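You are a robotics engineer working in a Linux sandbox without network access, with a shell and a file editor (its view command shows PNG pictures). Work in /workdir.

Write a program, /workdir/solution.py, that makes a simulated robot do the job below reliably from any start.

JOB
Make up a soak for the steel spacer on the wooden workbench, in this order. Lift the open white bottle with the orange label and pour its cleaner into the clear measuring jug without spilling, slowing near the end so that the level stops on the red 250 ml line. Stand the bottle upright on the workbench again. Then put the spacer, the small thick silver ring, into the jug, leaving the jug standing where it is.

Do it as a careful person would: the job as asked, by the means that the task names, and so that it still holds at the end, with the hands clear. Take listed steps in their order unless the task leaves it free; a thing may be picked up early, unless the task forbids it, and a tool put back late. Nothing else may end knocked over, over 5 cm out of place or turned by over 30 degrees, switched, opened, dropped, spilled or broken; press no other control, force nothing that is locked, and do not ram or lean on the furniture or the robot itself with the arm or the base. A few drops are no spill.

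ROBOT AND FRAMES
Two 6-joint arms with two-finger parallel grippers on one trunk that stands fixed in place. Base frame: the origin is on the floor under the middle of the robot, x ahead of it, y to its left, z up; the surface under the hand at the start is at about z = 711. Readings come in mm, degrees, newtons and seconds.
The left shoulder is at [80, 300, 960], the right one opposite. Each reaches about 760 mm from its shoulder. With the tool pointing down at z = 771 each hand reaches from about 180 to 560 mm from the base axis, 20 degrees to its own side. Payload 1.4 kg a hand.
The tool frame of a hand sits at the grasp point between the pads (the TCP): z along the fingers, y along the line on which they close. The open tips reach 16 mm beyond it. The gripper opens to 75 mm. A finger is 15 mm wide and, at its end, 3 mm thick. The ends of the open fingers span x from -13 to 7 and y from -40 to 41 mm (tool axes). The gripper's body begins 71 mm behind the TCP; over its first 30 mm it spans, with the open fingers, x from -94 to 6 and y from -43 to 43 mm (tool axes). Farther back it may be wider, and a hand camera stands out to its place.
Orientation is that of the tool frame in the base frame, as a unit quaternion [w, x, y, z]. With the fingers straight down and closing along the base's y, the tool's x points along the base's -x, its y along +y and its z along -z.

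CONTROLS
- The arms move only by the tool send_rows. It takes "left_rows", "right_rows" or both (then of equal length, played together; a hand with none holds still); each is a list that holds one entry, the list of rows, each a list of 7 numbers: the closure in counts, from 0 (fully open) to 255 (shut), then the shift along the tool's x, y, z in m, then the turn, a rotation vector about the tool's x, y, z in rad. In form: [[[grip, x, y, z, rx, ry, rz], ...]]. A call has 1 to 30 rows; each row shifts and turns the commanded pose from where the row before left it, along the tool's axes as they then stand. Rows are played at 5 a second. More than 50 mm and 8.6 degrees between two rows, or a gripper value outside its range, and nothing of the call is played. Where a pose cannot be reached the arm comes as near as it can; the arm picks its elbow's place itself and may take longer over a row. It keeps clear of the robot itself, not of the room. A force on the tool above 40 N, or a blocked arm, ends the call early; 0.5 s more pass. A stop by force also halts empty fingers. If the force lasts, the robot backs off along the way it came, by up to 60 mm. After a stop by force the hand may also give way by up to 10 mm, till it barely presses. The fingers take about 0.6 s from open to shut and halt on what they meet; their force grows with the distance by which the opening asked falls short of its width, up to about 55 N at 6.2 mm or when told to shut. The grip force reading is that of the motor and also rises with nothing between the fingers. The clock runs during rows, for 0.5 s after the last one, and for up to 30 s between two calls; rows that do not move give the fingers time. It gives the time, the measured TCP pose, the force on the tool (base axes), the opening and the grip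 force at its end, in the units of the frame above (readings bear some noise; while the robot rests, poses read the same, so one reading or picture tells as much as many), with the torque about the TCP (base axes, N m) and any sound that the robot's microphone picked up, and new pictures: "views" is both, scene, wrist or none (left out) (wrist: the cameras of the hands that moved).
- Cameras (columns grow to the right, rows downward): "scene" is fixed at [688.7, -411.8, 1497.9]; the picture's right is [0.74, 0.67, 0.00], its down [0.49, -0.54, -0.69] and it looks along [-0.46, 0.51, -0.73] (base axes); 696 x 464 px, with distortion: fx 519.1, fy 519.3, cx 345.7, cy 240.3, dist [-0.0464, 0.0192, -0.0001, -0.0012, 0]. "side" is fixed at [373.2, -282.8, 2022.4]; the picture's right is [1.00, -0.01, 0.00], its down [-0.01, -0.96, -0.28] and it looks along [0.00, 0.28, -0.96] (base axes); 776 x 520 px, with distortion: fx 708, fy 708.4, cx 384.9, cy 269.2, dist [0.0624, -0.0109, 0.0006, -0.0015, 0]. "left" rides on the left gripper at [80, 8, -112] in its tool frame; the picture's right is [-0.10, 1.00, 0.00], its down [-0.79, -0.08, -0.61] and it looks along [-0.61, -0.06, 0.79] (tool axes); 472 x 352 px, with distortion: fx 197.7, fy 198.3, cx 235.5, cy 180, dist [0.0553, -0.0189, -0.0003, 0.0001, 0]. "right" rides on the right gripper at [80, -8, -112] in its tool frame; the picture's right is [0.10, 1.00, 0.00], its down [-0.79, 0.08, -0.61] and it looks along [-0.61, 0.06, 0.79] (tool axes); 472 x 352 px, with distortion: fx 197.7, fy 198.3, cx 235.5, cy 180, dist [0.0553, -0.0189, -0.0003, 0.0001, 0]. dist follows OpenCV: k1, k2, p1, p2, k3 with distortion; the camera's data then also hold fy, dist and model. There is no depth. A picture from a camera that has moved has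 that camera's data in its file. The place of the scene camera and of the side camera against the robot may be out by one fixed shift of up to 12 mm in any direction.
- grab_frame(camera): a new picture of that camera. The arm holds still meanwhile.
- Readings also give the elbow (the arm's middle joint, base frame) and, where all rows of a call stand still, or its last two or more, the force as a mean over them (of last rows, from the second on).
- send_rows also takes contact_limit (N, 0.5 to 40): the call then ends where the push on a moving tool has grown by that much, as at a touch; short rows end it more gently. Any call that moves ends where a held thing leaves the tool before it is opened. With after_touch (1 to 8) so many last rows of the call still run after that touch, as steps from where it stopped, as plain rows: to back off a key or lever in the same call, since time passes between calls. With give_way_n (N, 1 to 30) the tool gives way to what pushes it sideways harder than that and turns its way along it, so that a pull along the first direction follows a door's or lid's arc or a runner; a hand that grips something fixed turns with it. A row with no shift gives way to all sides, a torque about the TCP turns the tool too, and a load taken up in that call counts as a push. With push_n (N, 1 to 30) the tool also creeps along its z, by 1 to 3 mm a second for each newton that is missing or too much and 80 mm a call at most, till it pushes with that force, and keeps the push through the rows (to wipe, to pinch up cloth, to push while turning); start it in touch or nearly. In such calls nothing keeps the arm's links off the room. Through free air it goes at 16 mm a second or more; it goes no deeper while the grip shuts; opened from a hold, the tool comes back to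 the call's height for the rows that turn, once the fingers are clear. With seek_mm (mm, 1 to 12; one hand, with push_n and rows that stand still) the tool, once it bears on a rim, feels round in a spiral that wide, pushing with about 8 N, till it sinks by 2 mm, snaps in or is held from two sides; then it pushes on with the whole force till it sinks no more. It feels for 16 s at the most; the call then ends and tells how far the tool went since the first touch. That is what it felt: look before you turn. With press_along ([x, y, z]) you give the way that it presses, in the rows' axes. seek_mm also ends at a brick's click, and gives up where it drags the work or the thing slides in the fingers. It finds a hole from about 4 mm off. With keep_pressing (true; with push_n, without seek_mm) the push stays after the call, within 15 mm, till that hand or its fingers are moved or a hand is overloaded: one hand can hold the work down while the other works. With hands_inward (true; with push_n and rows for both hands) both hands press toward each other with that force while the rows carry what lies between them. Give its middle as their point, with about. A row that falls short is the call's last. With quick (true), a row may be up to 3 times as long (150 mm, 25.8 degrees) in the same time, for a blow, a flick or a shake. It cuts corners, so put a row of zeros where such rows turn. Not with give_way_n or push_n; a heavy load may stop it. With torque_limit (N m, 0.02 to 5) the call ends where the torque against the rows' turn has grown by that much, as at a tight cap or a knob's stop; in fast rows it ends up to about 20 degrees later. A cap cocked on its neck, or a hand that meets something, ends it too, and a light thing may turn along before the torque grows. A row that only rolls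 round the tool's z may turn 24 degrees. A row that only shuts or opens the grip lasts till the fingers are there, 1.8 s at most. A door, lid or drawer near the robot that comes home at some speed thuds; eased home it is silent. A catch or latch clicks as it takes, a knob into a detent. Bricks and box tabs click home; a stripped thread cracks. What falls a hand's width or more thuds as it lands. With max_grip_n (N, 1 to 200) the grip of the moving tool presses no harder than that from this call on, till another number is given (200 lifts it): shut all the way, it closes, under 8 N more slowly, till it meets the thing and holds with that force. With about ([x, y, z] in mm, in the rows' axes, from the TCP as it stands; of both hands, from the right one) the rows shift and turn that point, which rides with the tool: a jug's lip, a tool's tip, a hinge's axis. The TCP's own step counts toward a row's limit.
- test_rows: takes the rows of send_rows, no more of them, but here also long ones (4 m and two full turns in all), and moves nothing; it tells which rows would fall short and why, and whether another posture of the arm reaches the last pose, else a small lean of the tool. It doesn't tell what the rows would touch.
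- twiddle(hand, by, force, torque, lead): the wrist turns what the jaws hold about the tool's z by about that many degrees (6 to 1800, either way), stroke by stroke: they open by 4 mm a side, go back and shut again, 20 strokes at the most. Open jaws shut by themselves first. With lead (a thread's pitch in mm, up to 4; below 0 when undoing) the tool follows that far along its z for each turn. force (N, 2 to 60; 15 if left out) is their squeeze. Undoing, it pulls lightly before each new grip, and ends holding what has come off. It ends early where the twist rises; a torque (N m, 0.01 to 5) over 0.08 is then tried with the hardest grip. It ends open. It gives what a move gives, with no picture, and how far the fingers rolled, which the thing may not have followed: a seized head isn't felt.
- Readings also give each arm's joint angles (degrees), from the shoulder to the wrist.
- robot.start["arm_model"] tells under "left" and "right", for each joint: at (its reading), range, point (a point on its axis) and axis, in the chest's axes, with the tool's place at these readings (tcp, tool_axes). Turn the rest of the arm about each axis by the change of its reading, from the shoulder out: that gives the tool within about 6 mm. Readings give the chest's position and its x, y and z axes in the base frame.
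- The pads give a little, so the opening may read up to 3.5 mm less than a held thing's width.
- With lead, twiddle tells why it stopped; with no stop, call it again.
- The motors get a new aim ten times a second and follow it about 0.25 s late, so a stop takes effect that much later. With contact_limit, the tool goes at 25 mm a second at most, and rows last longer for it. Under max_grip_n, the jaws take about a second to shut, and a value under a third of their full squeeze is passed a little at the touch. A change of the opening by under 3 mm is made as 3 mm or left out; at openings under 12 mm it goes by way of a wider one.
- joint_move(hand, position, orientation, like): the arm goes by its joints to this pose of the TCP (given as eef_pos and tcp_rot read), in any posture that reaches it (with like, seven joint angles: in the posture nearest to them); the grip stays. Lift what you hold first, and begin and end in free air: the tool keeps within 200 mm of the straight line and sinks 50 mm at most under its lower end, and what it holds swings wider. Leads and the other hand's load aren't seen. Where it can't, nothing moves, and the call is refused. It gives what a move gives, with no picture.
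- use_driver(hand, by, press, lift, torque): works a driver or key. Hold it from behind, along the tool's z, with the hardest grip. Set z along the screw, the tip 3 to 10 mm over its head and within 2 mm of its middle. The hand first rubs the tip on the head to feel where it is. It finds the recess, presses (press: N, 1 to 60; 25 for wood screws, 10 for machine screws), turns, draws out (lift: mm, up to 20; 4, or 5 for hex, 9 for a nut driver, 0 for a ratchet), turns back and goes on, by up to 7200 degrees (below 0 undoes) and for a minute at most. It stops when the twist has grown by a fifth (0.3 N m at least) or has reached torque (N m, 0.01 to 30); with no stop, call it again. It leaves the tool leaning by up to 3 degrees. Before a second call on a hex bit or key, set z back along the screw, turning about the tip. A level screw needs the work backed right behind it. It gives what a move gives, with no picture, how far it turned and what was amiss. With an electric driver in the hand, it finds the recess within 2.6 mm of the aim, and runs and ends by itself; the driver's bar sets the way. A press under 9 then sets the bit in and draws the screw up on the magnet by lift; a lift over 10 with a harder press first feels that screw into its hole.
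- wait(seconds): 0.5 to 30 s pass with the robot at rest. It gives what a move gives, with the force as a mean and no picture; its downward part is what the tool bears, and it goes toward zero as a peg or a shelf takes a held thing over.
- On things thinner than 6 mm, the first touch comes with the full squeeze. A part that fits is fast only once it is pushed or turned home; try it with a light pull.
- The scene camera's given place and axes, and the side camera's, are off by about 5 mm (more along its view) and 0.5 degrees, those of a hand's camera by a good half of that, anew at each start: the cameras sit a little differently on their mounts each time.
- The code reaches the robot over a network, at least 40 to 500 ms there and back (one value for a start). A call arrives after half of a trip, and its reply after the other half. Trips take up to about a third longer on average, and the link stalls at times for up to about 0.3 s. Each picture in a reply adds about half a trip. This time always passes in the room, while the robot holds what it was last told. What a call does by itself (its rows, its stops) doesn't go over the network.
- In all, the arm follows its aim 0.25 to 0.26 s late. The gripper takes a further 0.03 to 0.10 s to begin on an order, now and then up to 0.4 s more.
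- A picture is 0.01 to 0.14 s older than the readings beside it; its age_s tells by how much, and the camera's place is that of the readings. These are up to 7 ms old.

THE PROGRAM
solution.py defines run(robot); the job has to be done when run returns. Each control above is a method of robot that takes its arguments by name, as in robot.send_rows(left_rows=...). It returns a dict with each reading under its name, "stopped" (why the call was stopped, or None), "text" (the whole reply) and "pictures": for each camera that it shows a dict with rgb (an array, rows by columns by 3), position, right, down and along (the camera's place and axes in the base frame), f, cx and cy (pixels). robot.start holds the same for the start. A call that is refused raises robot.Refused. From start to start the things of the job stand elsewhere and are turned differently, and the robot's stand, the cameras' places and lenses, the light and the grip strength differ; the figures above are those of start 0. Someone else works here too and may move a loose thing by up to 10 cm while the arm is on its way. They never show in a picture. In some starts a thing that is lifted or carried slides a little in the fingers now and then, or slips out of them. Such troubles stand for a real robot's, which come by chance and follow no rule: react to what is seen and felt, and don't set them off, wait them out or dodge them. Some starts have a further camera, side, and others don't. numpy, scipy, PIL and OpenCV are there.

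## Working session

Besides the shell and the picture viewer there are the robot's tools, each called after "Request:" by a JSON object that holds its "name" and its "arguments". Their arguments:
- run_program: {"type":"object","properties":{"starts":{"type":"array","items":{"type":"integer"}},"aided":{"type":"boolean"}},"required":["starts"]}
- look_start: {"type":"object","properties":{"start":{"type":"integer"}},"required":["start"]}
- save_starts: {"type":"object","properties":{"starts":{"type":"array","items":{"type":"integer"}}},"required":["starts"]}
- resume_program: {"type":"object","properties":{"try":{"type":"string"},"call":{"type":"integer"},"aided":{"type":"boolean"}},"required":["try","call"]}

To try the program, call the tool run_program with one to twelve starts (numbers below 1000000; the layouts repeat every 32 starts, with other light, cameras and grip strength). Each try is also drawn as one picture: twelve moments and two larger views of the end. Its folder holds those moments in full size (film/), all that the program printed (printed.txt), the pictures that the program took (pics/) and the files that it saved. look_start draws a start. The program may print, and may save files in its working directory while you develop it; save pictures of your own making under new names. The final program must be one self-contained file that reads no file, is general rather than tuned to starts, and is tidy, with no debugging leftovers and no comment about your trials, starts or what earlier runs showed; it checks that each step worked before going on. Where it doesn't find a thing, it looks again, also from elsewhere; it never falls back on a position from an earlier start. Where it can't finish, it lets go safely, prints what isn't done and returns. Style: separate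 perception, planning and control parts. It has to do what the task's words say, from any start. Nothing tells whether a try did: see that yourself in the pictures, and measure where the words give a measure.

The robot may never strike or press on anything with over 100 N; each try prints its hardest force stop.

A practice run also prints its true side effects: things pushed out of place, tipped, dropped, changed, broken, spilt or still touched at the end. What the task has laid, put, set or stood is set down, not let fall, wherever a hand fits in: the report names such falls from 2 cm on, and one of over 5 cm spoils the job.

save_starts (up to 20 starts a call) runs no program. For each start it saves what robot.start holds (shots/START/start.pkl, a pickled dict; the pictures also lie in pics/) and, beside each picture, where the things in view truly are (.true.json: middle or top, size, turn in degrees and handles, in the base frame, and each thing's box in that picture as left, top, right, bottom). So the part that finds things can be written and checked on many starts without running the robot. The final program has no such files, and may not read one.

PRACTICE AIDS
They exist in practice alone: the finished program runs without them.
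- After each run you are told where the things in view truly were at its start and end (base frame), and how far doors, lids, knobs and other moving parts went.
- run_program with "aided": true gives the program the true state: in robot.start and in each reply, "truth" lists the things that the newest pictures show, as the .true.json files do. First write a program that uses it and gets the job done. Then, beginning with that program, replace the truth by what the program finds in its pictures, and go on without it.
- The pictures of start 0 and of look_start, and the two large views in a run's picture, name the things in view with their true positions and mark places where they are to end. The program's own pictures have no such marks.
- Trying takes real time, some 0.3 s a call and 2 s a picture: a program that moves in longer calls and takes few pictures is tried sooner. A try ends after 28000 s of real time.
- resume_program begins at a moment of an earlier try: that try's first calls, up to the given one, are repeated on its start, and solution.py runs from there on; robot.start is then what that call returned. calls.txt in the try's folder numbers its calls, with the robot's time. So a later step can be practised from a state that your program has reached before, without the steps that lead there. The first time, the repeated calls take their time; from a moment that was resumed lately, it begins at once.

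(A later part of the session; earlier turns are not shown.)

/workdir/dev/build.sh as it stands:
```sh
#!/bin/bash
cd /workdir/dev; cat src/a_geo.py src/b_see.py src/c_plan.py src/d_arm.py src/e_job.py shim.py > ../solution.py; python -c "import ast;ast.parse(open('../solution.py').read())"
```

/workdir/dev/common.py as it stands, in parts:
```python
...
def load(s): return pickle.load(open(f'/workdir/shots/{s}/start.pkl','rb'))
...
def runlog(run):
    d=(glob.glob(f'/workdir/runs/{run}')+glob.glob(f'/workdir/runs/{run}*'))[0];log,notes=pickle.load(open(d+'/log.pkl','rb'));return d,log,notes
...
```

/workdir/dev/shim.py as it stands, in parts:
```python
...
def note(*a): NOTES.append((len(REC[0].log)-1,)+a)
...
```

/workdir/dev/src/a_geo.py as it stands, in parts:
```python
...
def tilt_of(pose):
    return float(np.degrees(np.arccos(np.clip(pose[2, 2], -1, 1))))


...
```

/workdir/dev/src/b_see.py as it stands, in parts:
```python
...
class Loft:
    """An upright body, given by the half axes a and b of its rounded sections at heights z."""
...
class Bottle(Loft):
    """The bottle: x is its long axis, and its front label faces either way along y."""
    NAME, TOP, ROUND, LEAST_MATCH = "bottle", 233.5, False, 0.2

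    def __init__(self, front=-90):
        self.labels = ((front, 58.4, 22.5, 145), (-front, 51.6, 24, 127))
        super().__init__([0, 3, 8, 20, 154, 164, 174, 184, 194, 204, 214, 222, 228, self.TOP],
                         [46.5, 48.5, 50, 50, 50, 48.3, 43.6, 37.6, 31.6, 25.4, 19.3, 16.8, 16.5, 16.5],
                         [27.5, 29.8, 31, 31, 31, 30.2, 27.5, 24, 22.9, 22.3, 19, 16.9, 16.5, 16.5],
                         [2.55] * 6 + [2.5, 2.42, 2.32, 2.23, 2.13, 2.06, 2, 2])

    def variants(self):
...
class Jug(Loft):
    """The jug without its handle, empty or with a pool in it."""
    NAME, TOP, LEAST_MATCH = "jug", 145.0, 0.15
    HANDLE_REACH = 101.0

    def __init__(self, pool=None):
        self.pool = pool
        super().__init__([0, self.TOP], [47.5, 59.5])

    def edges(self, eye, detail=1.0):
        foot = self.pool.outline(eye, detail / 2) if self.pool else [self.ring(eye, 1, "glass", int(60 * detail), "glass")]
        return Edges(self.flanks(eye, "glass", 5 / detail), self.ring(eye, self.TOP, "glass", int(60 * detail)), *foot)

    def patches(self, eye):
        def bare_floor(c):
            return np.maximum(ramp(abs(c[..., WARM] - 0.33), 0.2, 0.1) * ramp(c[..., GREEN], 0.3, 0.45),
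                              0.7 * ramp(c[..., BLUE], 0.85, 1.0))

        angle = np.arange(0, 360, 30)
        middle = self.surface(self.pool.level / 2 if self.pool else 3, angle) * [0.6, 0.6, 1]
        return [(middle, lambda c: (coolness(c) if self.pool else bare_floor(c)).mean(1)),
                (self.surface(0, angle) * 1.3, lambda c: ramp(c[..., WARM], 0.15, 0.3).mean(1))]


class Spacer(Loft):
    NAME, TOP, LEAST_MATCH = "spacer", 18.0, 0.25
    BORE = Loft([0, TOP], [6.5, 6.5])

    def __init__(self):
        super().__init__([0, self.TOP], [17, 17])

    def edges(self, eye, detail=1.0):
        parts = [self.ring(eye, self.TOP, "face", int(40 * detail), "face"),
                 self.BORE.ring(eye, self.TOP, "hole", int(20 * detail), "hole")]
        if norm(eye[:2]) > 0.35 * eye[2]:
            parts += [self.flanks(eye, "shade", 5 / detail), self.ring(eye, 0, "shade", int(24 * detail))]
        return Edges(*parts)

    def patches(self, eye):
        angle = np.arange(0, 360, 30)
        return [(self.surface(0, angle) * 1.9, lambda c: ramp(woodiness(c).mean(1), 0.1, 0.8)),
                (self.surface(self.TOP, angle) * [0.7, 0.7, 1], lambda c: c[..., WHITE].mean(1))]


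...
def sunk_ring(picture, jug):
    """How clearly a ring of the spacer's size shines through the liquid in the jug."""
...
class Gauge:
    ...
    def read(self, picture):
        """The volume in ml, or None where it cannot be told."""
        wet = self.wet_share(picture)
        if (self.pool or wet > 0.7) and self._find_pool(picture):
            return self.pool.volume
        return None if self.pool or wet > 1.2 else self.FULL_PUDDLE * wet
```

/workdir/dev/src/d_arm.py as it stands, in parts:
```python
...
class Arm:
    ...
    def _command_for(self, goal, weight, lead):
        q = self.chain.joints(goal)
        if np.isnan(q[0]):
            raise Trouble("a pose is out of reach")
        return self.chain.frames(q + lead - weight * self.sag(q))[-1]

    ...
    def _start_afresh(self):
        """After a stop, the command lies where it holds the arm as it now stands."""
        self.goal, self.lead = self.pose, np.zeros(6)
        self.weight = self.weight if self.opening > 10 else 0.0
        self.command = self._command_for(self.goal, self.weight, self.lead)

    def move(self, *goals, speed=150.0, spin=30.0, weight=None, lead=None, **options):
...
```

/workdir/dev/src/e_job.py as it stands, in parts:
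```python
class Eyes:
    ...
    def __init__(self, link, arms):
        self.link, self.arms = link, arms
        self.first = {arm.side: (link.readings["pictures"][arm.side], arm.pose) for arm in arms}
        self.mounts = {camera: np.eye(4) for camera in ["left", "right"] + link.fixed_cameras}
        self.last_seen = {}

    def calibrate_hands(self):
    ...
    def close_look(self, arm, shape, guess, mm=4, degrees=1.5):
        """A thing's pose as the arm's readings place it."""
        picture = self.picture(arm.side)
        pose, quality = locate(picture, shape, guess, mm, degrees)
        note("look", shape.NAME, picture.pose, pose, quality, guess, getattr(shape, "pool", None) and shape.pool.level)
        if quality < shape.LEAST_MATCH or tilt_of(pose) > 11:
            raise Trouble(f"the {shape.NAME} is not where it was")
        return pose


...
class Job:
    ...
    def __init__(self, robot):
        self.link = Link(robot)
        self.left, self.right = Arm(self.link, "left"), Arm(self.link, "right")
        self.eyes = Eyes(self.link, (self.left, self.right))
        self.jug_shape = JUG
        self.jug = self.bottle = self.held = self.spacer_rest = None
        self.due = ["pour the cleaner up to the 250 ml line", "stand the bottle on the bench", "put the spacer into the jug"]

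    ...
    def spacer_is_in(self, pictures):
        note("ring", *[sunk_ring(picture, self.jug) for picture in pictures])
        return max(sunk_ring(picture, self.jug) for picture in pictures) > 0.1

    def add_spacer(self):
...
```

```bash
cd /workdir/dev; cat tl.py; cat st.py; python - <<'E'
from data import *
d,log,notes=runlog('012_start1')
for i,l in enumerate(log):
    if l[2].get('stopped'):
        for j in range(i-2,i+4):
            r=log[j][2]
            if 'left_eef_pos' in r: print(j,log[j][0],r['clock'],r['left_eef_pos'],r['left_grip_width'],r['left_grasp_force'],r.get('stopped'))
        print(l[2]['text'][:900]);print()
E
```

```text
from data import *;G=mod('a_geo','b_see','c_plan');globals().update(G)
skip=set((sys.argv[2] if len(sys.argv)>2 else 'pour,gauge,drift,bared').split(','))
for run in sys.argv[1].split(','):
    d,log,notes=runlog(run);print('==',run);last={};N={}
    for n in notes: N.setdefault(n[0],[]).append(n)
    for i,l in enumerate(log):
        o=[]
        for t in l[2].get('truth') or []:
            k={'bath cleaner bottle':'B','measuring jug':'J','thick steel spacer':'S'}.get(t['name'])
            if not k: continue
            v=np.array([*t['centre'],t.get('yaw',0),t.get('tilt',0)])
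            if k=='B' and v[2]>845: last[k]=v;continue
            if k not in last or abs(v-last[k]).max()>1.5: o.append(k+str(v.astype(int).tolist()).replace(' ',''));last[k]=v
        if l[2].get('stopped'): o.append('STOP '+l[2]['stopped'])
        for n in N.get(i,[]):
            if n[1] in skip: continue
            if n[1]=='look': o.append('%s q%.2f t%.0f %s'%(n[2][0],n[4+1],tilt_of(n[4]),str(n[4][:3,3].astype(int).tolist()).replace(' ','')))
            elif n[1]=='find': o.append('find %s %s %s%d'%(n[2],n[3] is not None and np.r_[n[3][:2,3],heading(n[3][:,0])].astype(int).tolist(),'' if n[4] else 'UNSURE ',n[5]))
            elif n[1]=='held':
                t=truth_at(log,i)['bath cleaner bottle'];m=apply(n[2],np.array([0,0,124.]))
                o.append('held q%.2f corr%s %.0f° err%s %.0f°'%(n[3],(m-apply(n[4],np.array([0,0,124.]))).astype(int).tolist(),distance(n[2],n[4])[1],(m-t['centre']).astype(int).tolist(),tilt_of(n[2])-t.get('tilt',0)) if 'truth' in log[0][2] else 'held q%.2f'%n[3])
            elif n[1]=='down': o.append('d%.1f'%(n[2]-n[3]))
            else: o.append(' '.join(('%.2f' if abs(x)<1 else '%.1f')%x if isinstance(x,float) else str(x) for x in n[1:]))
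        if o: print(i,' '.join(o),end=' | ')
    print()
from data import *;G=mod('a_geo','b_see','c_plan');globals().update(G)
for d in sorted(glob.glob('/workdir/runs/%s_*'%sys.argv[1]),key=lambda d:int(d.split('start')[-1])):
    d,log,notes=runlog(d.split('/')[-1]+'/..'*0) if 0 else (d,*pickle.load(open(d+'/log.pkl','rb')))
    K=lambda k:[n for n in notes if n[1]==k];q=lambda s,f=None:min([n[5] for n in K('look') if n[2]==s and (f is None or bool(n[7])==f)]+[9])
    b=sorted(max(n[3:]) for n in K('bared'))
    print(d.split('_')[-1],'cams',len(K('ring')[0])-2 if K('ring') else '?','q b%.2f j%.2f jF%.2f s%.2f'%(q('bottle'),q('jug',False),q('jug',True),q('spacer')),'held%.2f'%min([n[3] for n in K('held')]+[9]),'g%.2f'%np.median([n[5] for n in K('gauge')]+[0]),'bared',['%.2f'%x for x in b[-2:]],'drift %.0f/%.2f'%(max([n[2] for n in K('drift')]+[0]),min([n[3] for n in K('drift')]+[1])),'unsure',[(n[2],n[5]) for n in K('find') if n[5]],'ring',['%.2f'%max(n[2:]) for n in K('ring')],'turns',len(K('neck')),'t%.0f'%max([tilt_of(n[4]) for n in K('look')]))
252 send_rows 267.8 [550.4, 214.5, 725.0] 33.1 54.0 None
253 send_rows 269.5 [542.5, 214.7, 761.3] 33.6 0.1 None
254 send_rows 270.2 [543.6, 215.9, 767.5] 0.0 38.7 stopped in row 1 (left hand): the held thing left the tool; the commanded pose is now the measured one
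255 send_rows 271.1 [543.6, 215.7, 767.1] 0.0 38.4 None
256 send_rows 272.7 [543.5, 215.5, 767.0] 15.9 0.1 None
257 send_rows 277.9 [312.1, 420.3, 1021.2] 75.1 0.0 None
clock: 270.2
left_eef_pos: [543.6, 215.9, 767.5]
left_tcp_rot: [0.126, 0.325, 0.935, -0.069]
left_contact_force: [-1.1, 0.5, -3.5]
left_torque: [0.01, -0.06, 0.02]
left_grip_width: 0.0
left_grasp_force: 38.7
left_joint angles: [8.8, 56.5, 0.0, 69.1, 41.3, 79.7, -28.4]
left_elbow: [297.0, 263.1, 1106.0]
right_eef_pos: [308.1, -416.7, 1020.4]
right_tcp_rot: [0.236, -0.21, 0.947, 0.059]
right_contact_force: [-0.8, 1.2, -1.0]
right_torque: [0.05, 0.02, 0.0]
right_grip_width: 75.1
right_grasp_force: 0.1
right_joint angles: [-32.4, -8.0, 0.0, 103.1, 69.4, 66.2, -54.2]
right_elbow: [46.1, -290.9, 1221.0]
left joints allow a turn about the tool's z of: [90.0, -150.0]
chest position: [-0.1, 0.1, 960.1]
chest axes: [[1.0, 0.0, 0.0], [0.0, 1.0, 0.0], [0.0, 0.0, 1.0]]
stopped in row 1 (left hand): the held thing left the tool; the commanded pose is now the measured one

281 send_rows 298.7 [538.1, 209.9, 724.8] 32.8 54.3 None
282 send_rows 300.4 [532.6, 212.2, 758.8] 32.8 54.2 None
283 send_rows 303.6 [486.3, 142.6, 921.6] 0.0 41.6 stopped in row 11 (left hand): the held thing left the tool; the commanded pose is now the measured one
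284 send_rows 304.4 [486.3, 142.7, 921.6] 0.0 41.7 None
285 send_rows 306.1 [486.4, 143.1, 921.7] 15.9 0.1 None
286 send_rows 309.8 [309.3, 421.0, 1021.0] 75.1 0.0 None
clock: 303.6
left_eef_pos: [486.3, 142.6, 921.6]
left_tcp_rot: [0.174, 0.298, 0.936, -0.065]
left_contact_force: [-0.5, -0.8, 0.2]
left_torque: [-0.04, 0.0, 0.02]
left_grip_width: 0.0
left_grasp_force: 41.6
left_joint angles: [19.2, 31.9, 0.0, 77.0, 50.8, 83.2, -14.9]
left_elbow: [209.9, 248.0, 1183.9]
right_eef_pos: [308.1, -416.4, 1020.4]
right_tcp_rot: [0.236, -0.21, 0.947, 0.059]
right_contact_force: [0.7, -0.4, -0.5]
right_torque: [0.0, -0.01, -0.01]
right_grip_width: 75.1
right_grasp_force: 0.0
right_joint angles: [-32.4, -8.0, 0.0, 103.1, 69.4, 66.2, -54.2]
right_elbow: [46.1, -290.9, 1221.0]
left joints allow a turn about the tool's z of: [100.0, -130.0]
chest position: [-0.1, 0.1, 960.1]
chest axes: [[1.0, 0.0, 0.0], [0.0, 1.0, 0.0], [0.0, 0.0, 1.0]]
heard: thud
stopped in row 11 (left hand): the held thing left the tool; the commanded pose is now the measured one
```

```bash
cd /workdir/dev; python - <<'E'
import re
def sub(f,a,b):
    s=open('src/'+f).read(); assert s.count(a)==1,(f,a,s.count(a)); open('src/'+f,'w').write(s.replace(a,b))
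sub('b_see.py','''    NAME, TOP, LEAST_MATCH = "jug", 145.0, 0.15
    HANDLE_REACH = 101.0

    def __init__(self, pool=None):
        self.pool = pool
''','''    NAME, TOP, HANDLE_REACH = "jug", 145.0, 101.0

    def __init__(self, pool=None):
        self.pool, self.least_match = pool, 0.15 if pool else 0.08
''')
sub('b_see.py','''    NAME, TOP, ROUND, LEAST_MATCH = "bottle", 233.5, False, 0.2
''','''    NAME, TOP, ROUND = "bottle", 233.5, False
    least_match = 0.2
''')
sub('b_see.py','''    NAME, TOP, LEAST_MATCH = "spacer", 18.0, 0.25
    BORE = Loft([0, TOP], [6.5, 6.5])
''','''    NAME, TOP = "spacer", 18.0
    BORE = Loft([0, TOP], [6.5, 6.5])
    least_match = 0.25
''')
sub('e_job.py','''        self.last_seen = {}
''','''        self.last_seen, self.doubts = {}, []
''')
sub('e_job.py','''        """A thing's pose as the arm's readings place it."""
''','''        """A thing's pose as the arm's readings place it. A camera that keeps showing it faintly is asked for less."""
''')
sub('e_job.py','''        if quality < shape.LEAST_MATCH or tilt_of(pose) > 11:
''','''        if quality < shape.least_match * 0.75 ** self.doubts.count(shape.NAME) or tilt_of(pose) > 11:
            self.doubts.append(shape.NAME)
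''')
sub('d_arm.py','''        """After a stop, the command lies where it holds the arm as it now stands."""
        self.goal, self.lead = self.pose, np.zeros(6)
        self.weight = self.weight if self.opening > 10 else 0.0
        self.command = self._command_for(self.goal, self.weight, self.lead)
''','''        """After a stop, the robot is commanded to where the arm stands."""
        self.goal = self.command = self.pose
        self.weight, self.lead = self.weight if self.opening > 10 else 0.0, np.zeros(6)
''')
sub('e_job.py','''        self.jug = self.bottle = self.held = self.spacer_rest = None
''','''        self.jug = self.bottle = self.held = self.spacer_rest = self.without_spacer = None
''')
sub('e_job.py','''        note("ring", *[sunk_ring(picture, self.jug) for picture in pictures])
        return max(sunk_ring(picture, self.jug) for picture in pictures) > 0.1
''','''        """Whether a ring shows in the jug that did not show before the spacer was first taken."""
        rings = np.array([sunk_ring(picture, self.jug) for picture in pictures])
        note("ring", *rings)
        if self.spacer_rest is None:
            self.without_spacer = rings
        return bool((rings > np.maximum(self.without_spacer + 0.05, 0.1)).any())
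''')
E
./build.sh; python - <<'E'
import sys;sys.path.insert(0,'/workdir/dev')
from data import *
for d in sorted(glob.glob('/workdir/runs/01[1-7]_*')):
    try: log,notes=pickle.load(open(d+'/log.pkl','rb'))
    except Exception: continue
    o=[];prev=None
    for i,l in enumerate(log):
        r=l[2]
        if l[0]=='send_rows' and 'right_rows' in l[1] and l[1]['right_rows'][0][-1][0]==255 and r['right_grip_width']>50: o.append((r['right_grip_width'],r['right_grasp_force']))
    o=np.array(o)
    if len(o): print(d.split('/')[-1],o[0],o.min(0),o.max(0))
E
```

```text
011_start0 [59.5 55. ] [59.4 53.9] [59.5 55.8]
011_start10 [58.8 53.1] [58.8 51.5] [58.8 53.4]
011_start25 [59.  57.2] [58.7 56.8] [59.  58.5]
011_start3 [59.  54.7] [58.8 52.6] [59.  54.8]
012_start1 [59.4 53.2] [59.2 52.2] [59.7 54.5]
012_start2 [59.4 53.8] [59.4 52.4] [59.4 53.9]
012_start4 [59.8 52.7] [59.5 50.5] [59.8 53.4]
012_start5 [59.6 58.1] [59.3 56.6] [59.6 58.4]
012_start6 [59.2 50. ] [59.  49.4] [59.2 51.1]
012_start7 [58.8 53.6] [58.8 52.7] [58.8 54.7]
017_start11 [58.9 57.1] [58.9 56.1] [58.9 57.8]
017_start12 [59.  57.1] [59.  53.9] [59.8 57.7]
017_start13 [59.5 59.1] [59.2 57.6] [59.5 60.3]
017_start14 [59.1 55.5] [58.8 53.3] [59.1 55.7]
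017_start15 [59.  56.7] [59.  56.5] [59.  56.7]
017_start4 [59.5 52.8] [59.5 51.7] [59.5 53.2]
017_start8 [59.6 60.3] [59.2 56.7] [59.6 60.3]
017_start9 [59.1 50.3] [59.  48.6] [59.2 50.3]
```

Request:
{"name": "run_program", "arguments": {"starts": [15,16,17,18,19,20,21,22,23,24], "aided": true}}

```text
start 15: the program ran to its end; ended at 271 s after 243 calls; force stops 0; side effects: none; picture: runs/018_start15/film.png
truly, at the start (base frame, mm): bath cleaner bottle middle [389.0, -263.0, 835.0], turned 115.0 degrees; measuring jug middle [456.0, -6.0, 783.0], turned 63.0 degrees; wooden workbench top [710.0, -87.0, 711.0], turned -90.0 degrees; thick steel spacer middle [482.0, 245.0, 720.0], turned -75.0 degrees; lid middle [550.0, -380.0, 723.0], turned -90.0 degrees; red bar bush middle [660.0, -260.0, 733.0], turned -90.0 degrees; red bar bush middle [670.0, -350.0, 733.0], turned -90.0 degrees; short end link nut middle [715.0, -110.0, 759.0], turned 90.0 degrees; grease tub lid middle [780.0, -430.0, 760.0], turned -90.0 degrees; long end link middle [650.0, -56.0, 742.0], turned -90.0 degrees; grease tub middle [780.0, -430.0, 736.0], turned -90.0 degrees; red test probe middle [650.0, 503.0, 722.0], turned 90.0 degrees; two-core probe lead middle [718.0, 343.0, 714.0]; short end link middle [715.0, -34.0, 742.0], turned 90.0 degrees; long end link nut middle [650.0, 45.0, 759.0], turned -90.0 degrees; steel parts dish middle [640.0, -620.0, 732.0], turned -90.0 degrees
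truly, at the end (base frame, mm): bath cleaner bottle middle [411.0, -275.0, 835.0], turned 54.0 degrees; measuring jug middle [456.0, -6.0, 783.0], turned 63.0 degrees; wooden workbench top [710.0, -87.0, 711.0], turned -90.0 degrees; thick steel spacer middle [439.0, -15.0, 724.0], turned -106.0 degrees; vice jaw middle [360.0, -670.0, 781.0], slid to 0.0 (shut 0.0, open 80.0); vice screw bar middle [285.0, -670.0, 757.0], turned to 0.0 degrees (shut 0.0, open 200.0); lid middle [550.0, -380.0, 723.0], turned -90.0 degrees
truly, parts that move: vice jaw slides from 0 (shut) to 80 (open) mm: 0 at the start, 0 to 0 on the way, 0 at the end; vice screw bar turns from 0 (shut) to 200 (open) degrees: 0 at the start, 0 to 0 on the way, 0 at the end; parts scale tare button slides from 0 (shut) to 2 (open) mm: -0 at the start, -0 to -0 on the way, -0 at the end; parts bath run key slides from 0 (shut) to 2 (open) mm: -0 at the start, -0 to -0 on the way, -0 at the end; test supply power key slides from 0 (shut) to 2 (open) mm: -0 at the start, -0 to -0 on the way, -0 at the end
The jug holds 248 ml.

start 16: the program ran to its end; ended at 220 s after 243 calls; force stops 0; side effects: none; picture: runs/018_start16/film.png
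truly, at the start (base frame, mm): bath cleaner bottle middle [371.0, -299.0, 835.0], turned 98.0 degrees; measuring jug middle [445.0, -47.0, 783.0], turned -120.0 degrees; wooden workbench top [660.0, -87.0, 711.0], turned -90.0 degrees; thick steel spacer middle [466.0, 312.0, 720.0], turned 76.0 degrees; lid middle [500.0, -380.0, 723.0], turned -90.0 degrees; red bar bush middle [610.0, -260.0, 733.0], turned -90.0 degrees; red bar bush middle [620.0, -350.0, 733.0], turned -90.0 degrees; short end link nut middle [665.0, -110.0, 759.0], turned 90.0 degrees; grease tub lid middle [730.0, -430.0, 760.0], turned -90.0 degrees; grease tub middle [730.0, -430.0, 736.0], turned -90.0 degrees; long end link middle [600.0, -56.0, 742.0], turned -90.0 degrees; two-core probe lead middle [668.0, 343.0, 714.0]; red test probe middle [600.0, 503.0, 722.0], turned 90.0 degrees; short end link middle [665.0, -34.0, 742.0], turned 90.0 degrees; parts bath run key middle [789.0, -178.0, 741.0], slid to -0.0 (shut 0.0, open 2.0); long end link nut middle [600.0, 45.0, 759.0], turned -90.0 degrees
truly, at the end (base frame, mm): bath cleaner bottle middle [380.0, -305.0, 835.0], turned 48.0 degrees; measuring jug middle [445.0, -47.0, 783.0], turned -120.0 degrees; wooden workbench top [660.0, -87.0, 711.0], turned -90.0 degrees; thick steel spacer middle [455.0, -34.0, 724.0], turned 34.0 degrees; vice jaw middle [310.0, -670.0, 781.0], slid to 0.0 (shut 0.0, open 80.0); lid middle [500.0, -380.0, 723.0], turned -90.0 degrees; vice screw bar middle [235.0, -670.0, 757.0], turned to 0.0 degrees (shut 0.0, open 200.0); red bar bush middle [620.0, -350.0, 733.0], turned -90.0 degrees; red test probe middle [600.0, 503.0, 722.0], turned 90.0 degrees; red bar bush middle [610.0,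 -260.0, 733.0], turned -90.0 degrees
truly, parts that move: parts bath run key slides from 0 (shut) to 2 (open) mm: -0 at the start, -0 to -0 on the way, -0 at the end; vice jaw slides from 0 (shut) to 80 (open) mm: 0 at the start, 0 to 0 on the way, 0 at the end; vice screw bar turns from 0 (shut) to 200 (open) degrees: 0 at the start, 0 to 0 on the way, 0 at the end; test supply power key slides from 0 (shut) to 2 (open) mm: -0 at the start, -0 to -0 on the way, -0 at the end; parts scale tare button slides from 0 (shut) to 2 (open) mm: -0 at the start, -0 to -0 on the way, -0 at the end
The jug holds 249 ml.

start 17: the program ran to its end; ended at 238 s after 233 calls; force stops 0; side effects: none; picture: runs/018_start17/film.png
truly, at the start (base frame, mm): bath cleaner bottle middle [333.0, -195.0, 835.0], turned -109.0 degrees; measuring jug middle [458.0, 8.0, 783.0], turned 67.0 degrees; wooden workbench top [660.0, -87.0, 711.0], turned -90.0 degrees; thick steel spacer middle [363.0, 190.0, 720.0], turned 70.0 degrees; lid middle [500.0, -380.0, 723.0], turned -90.0 degrees; red bar bush middle [610.0, -260.0, 733.0], turned -90.0 degrees; red bar bush middle [620.0, -350.0, 733.0], turned -90.0 degrees; two-core probe lead middle [668.0, 343.0, 714.0]; red test probe middle [600.0, 503.0, 722.0], turned 90.0 degrees; short end link nut middle [665.0, -110.0, 759.0], turned 90.0 degrees; long end link nut middle [600.0, 45.0, 759.0], turned -90.0 degrees; long end link middle [600.0, -56.0, 742.0], turned -90.0 degrees; grease tub lid middle [730.0, -430.0, 760.0], turned -90.0 degrees; grease tub middle [730.0, -430.0, 736.0], turned -90.0 degrees; vice jaw middle [310.0, -670.0, 781.0], slid to 0.0 (shut 0.0, open 80.0); short end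 link middle [665.0, -34.0, 742.0], turned 90.0 degrees
truly, at the end (base frame, mm): bath cleaner bottle middle [345.0, -196.0, 835.0], turned -116.0 degrees; measuring jug middle [458.0, 8.0, 783.0], turned 67.0 degrees; wooden workbench top [660.0, -87.0, 711.0], turned -90.0 degrees; thick steel spacer middle [453.0, -6.0, 724.0], turned 43.0 degrees; vice jaw middle [310.0, -670.0, 781.0], slid to 0.0 (shut 0.0, open 80.0); lid middle [500.0, -380.0, 723.0], turned -90.0 degrees; vice screw bar middle [235.0, -670.0, 757.0], turned to 0.0 degrees (shut 0.0, open 200.0); red bar bush middle [620.0, -350.0, 733.0], turned -90.0 degrees; red test probe middle [600.0, 503.0, 722.0], turned 90.0 degrees; red bar bush middle [610.0, -260.0, 733.0], turned -90.0 degrees
truly, parts that move: vice jaw slides from 0 (shut) to 80 (open) mm: 0 at the start, 0 to 0 on the way, 0 at the end; vice screw bar turns from 0 (shut) to 200 (open) degrees: 0 at the start, 0 to 0 on the way, 0 at the end; parts scale tare button slides from 0 (shut) to 2 (open) mm: -0 at the start, -0 to -0 on the way, -0 at the end; parts bath run key slides from 0 (shut) to 2 (open) mm: -0 at the start, -0 to -0 on the way, -0 at the end
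The jug holds 244 ml.

start 18: the program ran to its end; ended at 229 s after 254 calls; force stops 0; side effects: none; picture: runs/018_start18/film.png
truly, at the start (base frame, mm): bath cleaner bottle middle [488.0, -232.0, 835.0], turned -33.0 degrees; measuring jug middle [527.0, 47.0, 783.0], turned 78.0 degrees; wooden workbench top [710.0, -87.0, 711.0], turned -90.0 degrees; thick steel spacer middle [589.0, 306.0, 720.0], turned -141.0 degrees; lid middle [550.0, -380.0, 723.0], turned -90.0 degrees; red test probe middle [650.0, 503.0, 722.0], turned 90.0 degrees; two-core probe lead middle [718.0, 343.0, 714.0]; long end link nut middle [650.0, 45.0, 759.0], turned -90.0 degrees; red bar bush middle [660.0, -260.0, 733.0], turned -90.0 degrees; vice screw bar middle [285.0, -670.0, 757.0], turned to 0.0 degrees (shut 0.0, open 200.0); red bar bush middle [670.0, -350.0, 733.0], turned -90.0 degrees; test supply power key middle [805.0, 424.0, 738.0], slid to -0.0 (shut 0.0, open 2.0)
truly, at the end (base frame, mm): bath cleaner bottle middle [493.0, -231.0, 835.0], turned 46.0 degrees; measuring jug middle [527.0, 47.0, 783.0], turned 78.0 degrees; wooden workbench top [710.0, -87.0, 711.0], turned -90.0 degrees; thick steel spacer middle [532.0, 26.0, 724.0], turned -171.0 degrees; vice jaw middle [360.0, -670.0, 781.0], slid to 0.0 (shut 0.0, open 80.0); vice screw bar middle [285.0, -670.0, 757.0], turned to 0.0 degrees (shut 0.0, open 200.0); lid middle [550.0, -380.0, 723.0], turned -90.0 degrees
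truly, parts that move: vice screw bar turns from 0 (shut) to 200 (open) degrees: 0 at the start, 0 to 0 on the way, 0 at the end; test supply power key slides from 0 (shut) to 2 (open) mm: -0 at the start, -0 to -0 on the way, -0 at the end; vice jaw slides from 0 (shut) to 80 (open) mm: 0 at the start, 0 to 0 on the way, 0 at the end; parts bath run key slides from 0 (shut) to 2 (open) mm: -0 at the start, -0 to -0 on the way, -0 at the end; parts scale tare button slides from 0 (shut) to 2 (open) mm: -0 at the start, -0 to -0 on the way, -0 at the end
The jug holds 250 ml.

start 19: the program ran to its end; ended at 282 s after 203 calls; force stops 0; side effects: none; picture: runs/018_start19/film.png
truly, at the start (base frame, mm): bath cleaner bottle middle [406.0, -146.0, 835.0], turned 150.0 degrees; measuring jug middle [499.0, 15.0, 783.0], turned 16.0 degrees; wooden workbench top [710.0, -87.0, 711.0], turned -90.0 degrees; thick steel spacer middle [536.0, 141.0, 720.0], turned 108.0 degrees; lid middle [550.0, -380.0, 723.0], turned -90.0 degrees; red bar bush middle [660.0, -260.0, 733.0], turned -90.0 degrees; red bar bush middle [670.0, -350.0, 733.0], turned -90.0 degrees; red test probe middle [650.0, 503.0, 722.0], turned 90.0 degrees; two-core probe lead middle [718.0, 343.0, 714.0]; long end link nut middle [650.0, 45.0, 759.0], turned -90.0 degrees; vice jaw middle [360.0, -670.0, 781.0], slid to 0.0 (shut 0.0, open 80.0); short end link nut middle [715.0, -110.0, 759.0], turned 90.0 degrees; long end link middle [650.0, -56.0, 742.0], turned -90.0 degrees; vice screw bar middle [285.0, -670.0, 757.0], turned to 0.0 degrees (shut 0.0, open 200.0); grease tub lid middle [780.0, -430.0, 760.0], turned -90.0 degrees; grease tub middle [780.0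, -430.0, 736.0], turned -90.0 degrees
truly, at the end (base frame, mm): bath cleaner bottle middle [417.0, -148.0, 835.0], turned 72.0 degrees; measuring jug middle [499.0, 15.0, 783.0], turned 16.0 degrees; wooden workbench top [710.0, -87.0, 711.0], turned -90.0 degrees; thick steel spacer middle [536.0, 141.0, 720.0], turned 108.0 degrees; vice jaw middle [360.0, -670.0, 781.0], slid to 0.0 (shut 0.0, open 80.0); vice screw bar middle [285.0, -670.0, 757.0], turned to 0.0 degrees (shut 0.0, open 200.0); lid middle [550.0, -380.0, 723.0], turned -90.0 degrees
truly, parts that move: vice jaw slides from 0 (shut) to 80 (open) mm: 0 at the start, 0 to 0 on the way, 0 at the end; vice screw bar turns from 0 (shut) to 200 (open) degrees: 0 at the start, 0 to 0 on the way, 0 at the end; parts bath run key slides from 0 (shut) to 2 (open) mm: -0 at the start, -0 to -0 on the way, -0 at the end; parts scale tare button slides from 0 (shut) to 2 (open) mm: -0 at the start, -0 to -0 on the way, -0 at the end
The jug holds 253 ml.
Starting the step again: a pose is out of reach.
Starting the step again: a pose is out of reach.
Starting the step again: a pose is out of reach.
Starting the step again: a pose is out of reach.
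Starting the step again: a pose is out of reach.
Starting the step again: a pose is out of reach.
Starting the step again: a pose is out of reach.
Starting the step again: a pose is out of reach.
Not done: put the spacer into the jug.

start 20: the program ran to its end; ended at 249 s after 263 calls; force stops 0; side effects: none; picture: runs/018_start20/film.png
truly, at the start (base frame, mm): bath cleaner bottle middle [439.0, -302.0, 835.0], turned -8.0 degrees; measuring jug middle [465.0, -13.0, 783.0], turned 33.0 degrees; wooden workbench top [660.0, -137.0, 711.0], turned -90.0 degrees; thick steel spacer middle [334.0, 126.0, 720.0], turned -167.0 degrees; vice jaw middle [310.0, -720.0, 781.0], slid to 0.0 (shut 0.0, open 80.0); vice screw bar middle [235.0, -720.0, 757.0], turned to 0.0 degrees (shut 0.0, open 200.0); lid middle [500.0, -430.0, 723.0], turned -90.0 degrees; red test probe middle [600.0, 453.0, 722.0], turned 90.0 degrees; two-core probe lead middle [668.0, 293.0, 714.0]; steel parts dish middle [590.0, -670.0, 732.0], turned -90.0 degrees; long end link nut middle [600.0, -5.0, 759.0], turned -90.0 degrees; test supply power key middle [755.0, 374.0, 738.0], slid to -0.0 (shut 0.0, open 2.0); red bar bush middle [620.0, -400.0, 733.0], turned -90.0 degrees; red bar bush middle [610.0, -310.0, 733.0], turned -90.0 degrees
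truly, at the end (base frame, mm): bath cleaner bottle middle [446.0, -297.0, 835.0], turned 41.0 degrees; measuring jug middle [465.0, -13.0, 783.0], turned 34.0 degrees; wooden workbench top [660.0, -137.0, 711.0], turned -90.0 degrees; thick steel spacer middle [451.0, -31.0, 724.0], turned -175.0 degrees; lid middle [500.0, -430.0, 723.0], turned -90.0 degrees; vice jaw middle [310.0, -720.0, 781.0], slid to 0.0 (shut 0.0, open 80.0); vice screw bar middle [235.0, -720.0, 757.0], turned to 0.0 degrees (shut 0.0, open 200.0); red test probe middle [600.0, 453.0, 722.0], turned 90.0 degrees; red bar bush middle [620.0, -400.0, 733.0], turned -90.0 degrees; red bar bush middle [610.0, -310.0, 733.0], turned -90.0 degrees
truly, parts that move: vice jaw slides from 0 (shut) to 80 (open) mm: 0 at the start, 0 to 0 on the way, 0 at the end; vice screw bar turns from 0 (shut) to 200 (open) degrees: 0 at the start, 0 to 0 on the way, 0 at the end; test supply power key slides from 0 (shut) to 2 (open) mm: -0 at the start, -0 to -0 on the way, -0 at the end; parts bath run key slides from 0 (shut) to 2 (open) mm: -0 at the start, -0 to -0 on the way, -0 at the end; parts scale tare button slides from 0 (shut) to 2 (open) mm: -0 at the start, -0 to -0 on the way, -0 at the end
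The jug holds 257 ml.

start 21: the program ran to its end; ended at 180 s after 211 calls; force stops 0; side effects: none; picture: runs/018_start21/film.png
truly, at the start (base frame, mm): bath cleaner bottle middle [410.0, -222.0, 835.0], turned 113.0 degrees; measuring jug middle [490.0, 57.0, 783.0], turned -18.0 degrees; wooden workbench top [710.0, -137.0, 711.0], turned -90.0 degrees; thick steel spacer middle [530.0, 198.0, 720.0], turned 45.0 degrees; lid middle [550.0, -430.0, 723.0], turned -90.0 degrees; red bar bush middle [660.0, -310.0, 733.0], turned -90.0 degrees; red bar bush middle [670.0, -400.0, 733.0], turned -90.0 degrees; short end link nut middle [715.0, -160.0, 759.0], turned 90.0 degrees; long end link middle [650.0, -106.0, 742.0], turned -90.0 degrees; short end link middle [715.0, -84.0, 742.0], turned 90.0 degrees; red test probe middle [650.0, 453.0, 722.0], turned 90.0 degrees; long end link nut middle [650.0, -5.0, 759.0], turned -90.0 degrees; grease tub lid middle [780.0, -480.0, 760.0], turned -90.0 degrees; two-core probe lead middle [718.0, 293.0, 714.0]; grease tub middle [780.0, -480.0, 736.0], turned -90.0 degrees; parts bath run key middle [839.0, -228.0, 741.0], slid to -0.0 (shut 0.0, open 2.0)
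truly, at the end (base frame, mm): bath cleaner bottle middle [423.0, -229.0, 835.0], turned 58.0 degrees; measuring jug middle [490.0, 57.0, 783.0], turned -18.0 degrees; wooden workbench top [710.0, -137.0, 711.0], turned -90.0 degrees; thick steel spacer middle [530.0, 198.0, 720.0], turned 45.0 degrees; lid middle [550.0, -430.0, 723.0], turned -90.0 degrees; vice jaw middle [360.0, -720.0, 781.0], slid to 0.0 (shut 0.0, open 80.0); vice screw bar middle [285.0, -720.0, 757.0], turned to 0.0 degrees (shut 0.0, open 200.0)
truly, parts that move: parts bath run key slides from 0 (shut) to 2 (open) mm: -0 at the start, -0 to -0 on the way, -0 at the end; vice jaw slides from 0 (shut) to 80 (open) mm: 0 at the start, 0 to 0 on the way, 0 at the end; vice screw bar turns from 0 (shut) to 200 (open) degrees: 0 at the start, 0 to 0 on the way, 0 at the end; test supply power key slides from 0 (shut) to 2 (open) mm: -0 at the start, -0 to -0 on the way, -0 at the end; parts scale tare button slides from 0 (shut) to 2 (open) mm: -0 at the start, -0 to -0 on the way, -0 at the end
The jug holds 245 ml.
Starting the step again: a pose is out of reach.
Starting the step again: a pose is out of reach.
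Starting the step again: a pose is out of reach.
Starting the step again: a pose is out of reach.
Starting the step again: a pose is out of reach.
Starting the step again: a pose is out of reach.
Starting the step again: a pose is out of reach.
Starting the step again: a pose is out of reach.
Not done: put the spacer into the jug.

start 22: the program ran to its end; ended at 227 s after 237 calls; force stops 0; side effects: none; picture: runs/018_start22/film.png
truly, at the start (base frame, mm): bath cleaner bottle middle [347.0, -182.0, 835.0], turned 165.0 degrees; measuring jug middle [410.0, 120.0, 783.0], turned -161.0 degrees; wooden workbench top [660.0, -37.0, 711.0], turned -90.0 degrees; thick steel spacer middle [396.0, 248.0, 720.0], turned 55.0 degrees; lid middle [500.0, -330.0, 723.0], turned -90.0 degrees; red bar bush middle [620.0, -300.0, 733.0], turned -90.0 degrees; red bar bush middle [610.0, -210.0, 733.0], turned -90.0 degrees; long end link nut middle [600.0, 95.0, 759.0], turned -90.0 degrees; two-core probe lead middle [668.0, 393.0, 714.0]; vice jaw middle [310.0, -620.0, 781.0], slid to 0.0 (shut 0.0, open 80.0); red test probe middle [600.0, 553.0, 722.0], turned 90.0 degrees; grease tub lid middle [730.0, -380.0, 760.0], turned -90.0 degrees; steel parts dish middle [590.0, -570.0, 732.0], turned -90.0 degrees; grease tub middle [730.0, -380.0, 736.0], turned -90.0 degrees; vice screw bar middle [235.0, -620.0, 757.0], turned to 0.0 degrees (shut 0.0, open 200.0); short end link nut middle [665.0, -60.0, 759.0], turned 90.0 degrees
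truly, at the end (base frame, mm): bath cleaner bottle middle [354.0, -177.0, 835.0], turned -114.0 degrees; measuring jug middle [410.0, 120.0, 783.0], turned -161.0 degrees; wooden workbench top [660.0, -37.0, 711.0], turned -90.0 degrees; thick steel spacer middle [412.0, 135.0, 724.0], turned 91.0 degrees; vice jaw middle [310.0, -620.0, 781.0], slid to 0.0 (shut 0.0, open 80.0); vice screw bar middle [235.0, -620.0, 757.0], turned to 0.0 degrees (shut 0.0, open 200.0); lid middle [500.0, -330.0, 723.0], turned -90.0 degrees; steel parts dish middle [590.0, -570.0, 732.0], turned -90.0 degrees; red test probe middle [600.0, 553.0, 722.0], turned 90.0 degrees; red bar bush middle [620.0, -300.0, 733.0], turned -90.0 degrees
truly, parts that move: vice jaw slides from 0 (shut) to 80 (open) mm: 0 at the start, 0 to 0 on the way, 0 at the end; vice screw bar turns from 0 (shut) to 200 (open) degrees: 0 at the start, 0 to 0 on the way, 0 at the end; parts scale tare button slides from 0 (shut) to 2 (open) mm: -0 at the start, -0 to -0 on the way, -0 at the end; test supply power key slides from 0 (shut) to 2 (open) mm: -0 at the start, -0 to -0 on the way, -0 at the end; parts bath run key slides from 0 (shut) to 2 (open) mm: -0 at the start, -0 to -0 on the way, -0 at the end
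The jug holds 252 ml.

start 23: the program ran to its end; ended at 276 s after 293 calls; force stops 0; side effects: none; picture: runs/018_start23/film.png
truly, at the start (base frame, mm): bath cleaner bottle middle [381.0, -282.0, 835.0], turned 170.0 degrees; measuring jug middle [419.0, 38.0, 783.0], turned -4.0 degrees; wooden workbench top [660.0, -87.0, 711.0], turned -90.0 degrees; thick steel spacer middle [394.0, 242.0, 720.0], turned 29.0 degrees; lid middle [500.0, -380.0, 723.0], turned -90.0 degrees; red bar bush middle [610.0, -260.0, 733.0], turned -90.0 degrees; red bar bush middle [620.0, -350.0, 733.0], turned -90.0 degrees; short end link nut middle [665.0, -110.0, 759.0], turned 90.0 degrees; grease tub lid middle [730.0, -430.0, 760.0], turned -90.0 degrees; grease tub middle [730.0, -430.0, 736.0], turned -90.0 degrees; long end link middle [600.0, -56.0, 742.0], turned -90.0 degrees; two-core probe lead middle [668.0, 343.0, 714.0]; red test probe middle [600.0, 503.0, 722.0], turned 90.0 degrees; short end link middle [665.0, -34.0, 742.0], turned 90.0 degrees; parts bath run key middle [789.0, -178.0, 741.0], slid to -0.0 (shut 0.0, open 2.0); long end link nut middle [600.0, 45.0, 759.0], turned -90.0 degrees
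truly, at the end (base frame, mm): bath cleaner bottle middle [384.0, -282.0, 835.0], turned -131.0 degrees; measuring jug middle [419.0, 38.0, 783.0], turned -4.0 degrees; wooden workbench top [660.0, -87.0, 711.0], turned -90.0 degrees; thick steel spacer middle [389.0, 46.0, 724.0], turned 67.0 degrees; vice jaw middle [310.0, -670.0, 781.0], slid to 0.0 (shut 0.0, open 80.0); lid middle [500.0, -380.0, 723.0], turned -90.0 degrees; red test probe middle [600.0, 503.0, 722.0], turned 90.0 degrees; red bar bush middle [620.0, -350.0, 733.0], turned -90.0 degrees; red bar bush middle [610.0, -260.0, 733.0], turned -90.0 degrees
truly, parts that move: parts bath run key slides from 0 (shut) to 2 (open) mm: -0 at the start, -0 to -0 on the way, -0 at the end; test supply power key slides from 0 (shut) to 2 (open) mm: -0 at the start, -0 to -0 on the way, -0 at the end; parts scale tare button slides from 0 (shut) to 2 (open) mm: -0 at the start, -0 to -0 on the way, -0 at the end; vice jaw slides from 0 (shut) to 80 (open) mm: 0 at the start, 0 to 0 on the way, 0 at the end; vice screw bar turns from 0 (shut) to 200 (open) degrees: 0 at the start, 0 to 0 on the way, 0 at the end
The jug holds 250 ml.
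Starting the step again: a move ended early (stopped in row 11 (left hand): the held thing left the tool; the commanded pose is now the measured one).

start 24: the program ran to its end; ended at 262 s after 229 calls; force stops 0; side effects: none; picture: runs/018_start24/film.png
truly, at the start (base frame, mm): bath cleaner bottle middle [392.0, -244.0, 835.0], turned 156.0 degrees; measuring jug middle [500.0, -26.0, 783.0], turned -15.0 degrees; wooden workbench top [710.0, -137.0, 711.0], turned -90.0 degrees; thick steel spacer middle [557.0, 91.0, 720.0], turned 96.0 degrees; lid middle [550.0, -430.0, 723.0], turned -90.0 degrees; red bar bush middle [660.0, -310.0, 733.0], turned -90.0 degrees; red bar bush middle [670.0, -400.0, 733.0], turned -90.0 degrees; short end link nut middle [715.0, -160.0, 759.0], turned 90.0 degrees; long end link middle [650.0, -106.0, 742.0], turned -90.0 degrees; short end link middle [715.0, -84.0, 742.0], turned 90.0 degrees; red test probe middle [650.0, 453.0, 722.0], turned 90.0 degrees; long end link nut middle [650.0, -5.0, 759.0], turned -90.0 degrees; grease tub lid middle [780.0, -480.0, 760.0], turned -90.0 degrees; two-core probe lead middle [718.0, 293.0, 714.0]; grease tub middle [780.0, -480.0, 736.0], turned -90.0 degrees; parts bath run key middle [839.0, -228.0, 741.0], slid to -0.0 (shut 0.0, open 2.0)
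truly, at the end (base frame, mm): bath cleaner bottle middle [403.0, -225.0, 835.0], turned -133.0 degrees; measuring jug middle [501.0, -26.0, 783.0], turned -14.0 degrees; wooden workbench top [710.0, -137.0, 711.0], turned -90.0 degrees; thick steel spacer middle [479.0, -12.0, 724.0], turned 152.0 degrees; lid middle [550.0, -430.0, 723.0], turned -90.0 degrees; vice jaw middle [360.0, -720.0, 781.0], slid to 0.0 (shut 0.0, open 80.0); vice screw bar middle [285.0, -720.0, 757.0], turned to 0.0 degrees (shut 0.0, open 200.0)
truly, parts that move: parts bath run key slides from 0 (shut) to 2 (open) mm: -0 at the start, -0 to -0 on the way, -0 at the end; vice jaw slides from 0 (shut) to 80 (open) mm: 0 at the start, 0 to 0 on the way, 0 at the end; vice screw bar turns from 0 (shut) to 200 (open) degrees: 0 at the start, 0 to 0 on the way, 0 at the end; test supply power key slides from 0 (shut) to 2 (open) mm: -0 at the start, -0 to -0 on the way, -0 at the end; parts scale tare button slides from 0 (shut) to 2 (open) mm: -0 at the start, -0 to -0 on the way, -0 at the end
The jug holds 247 ml.
```

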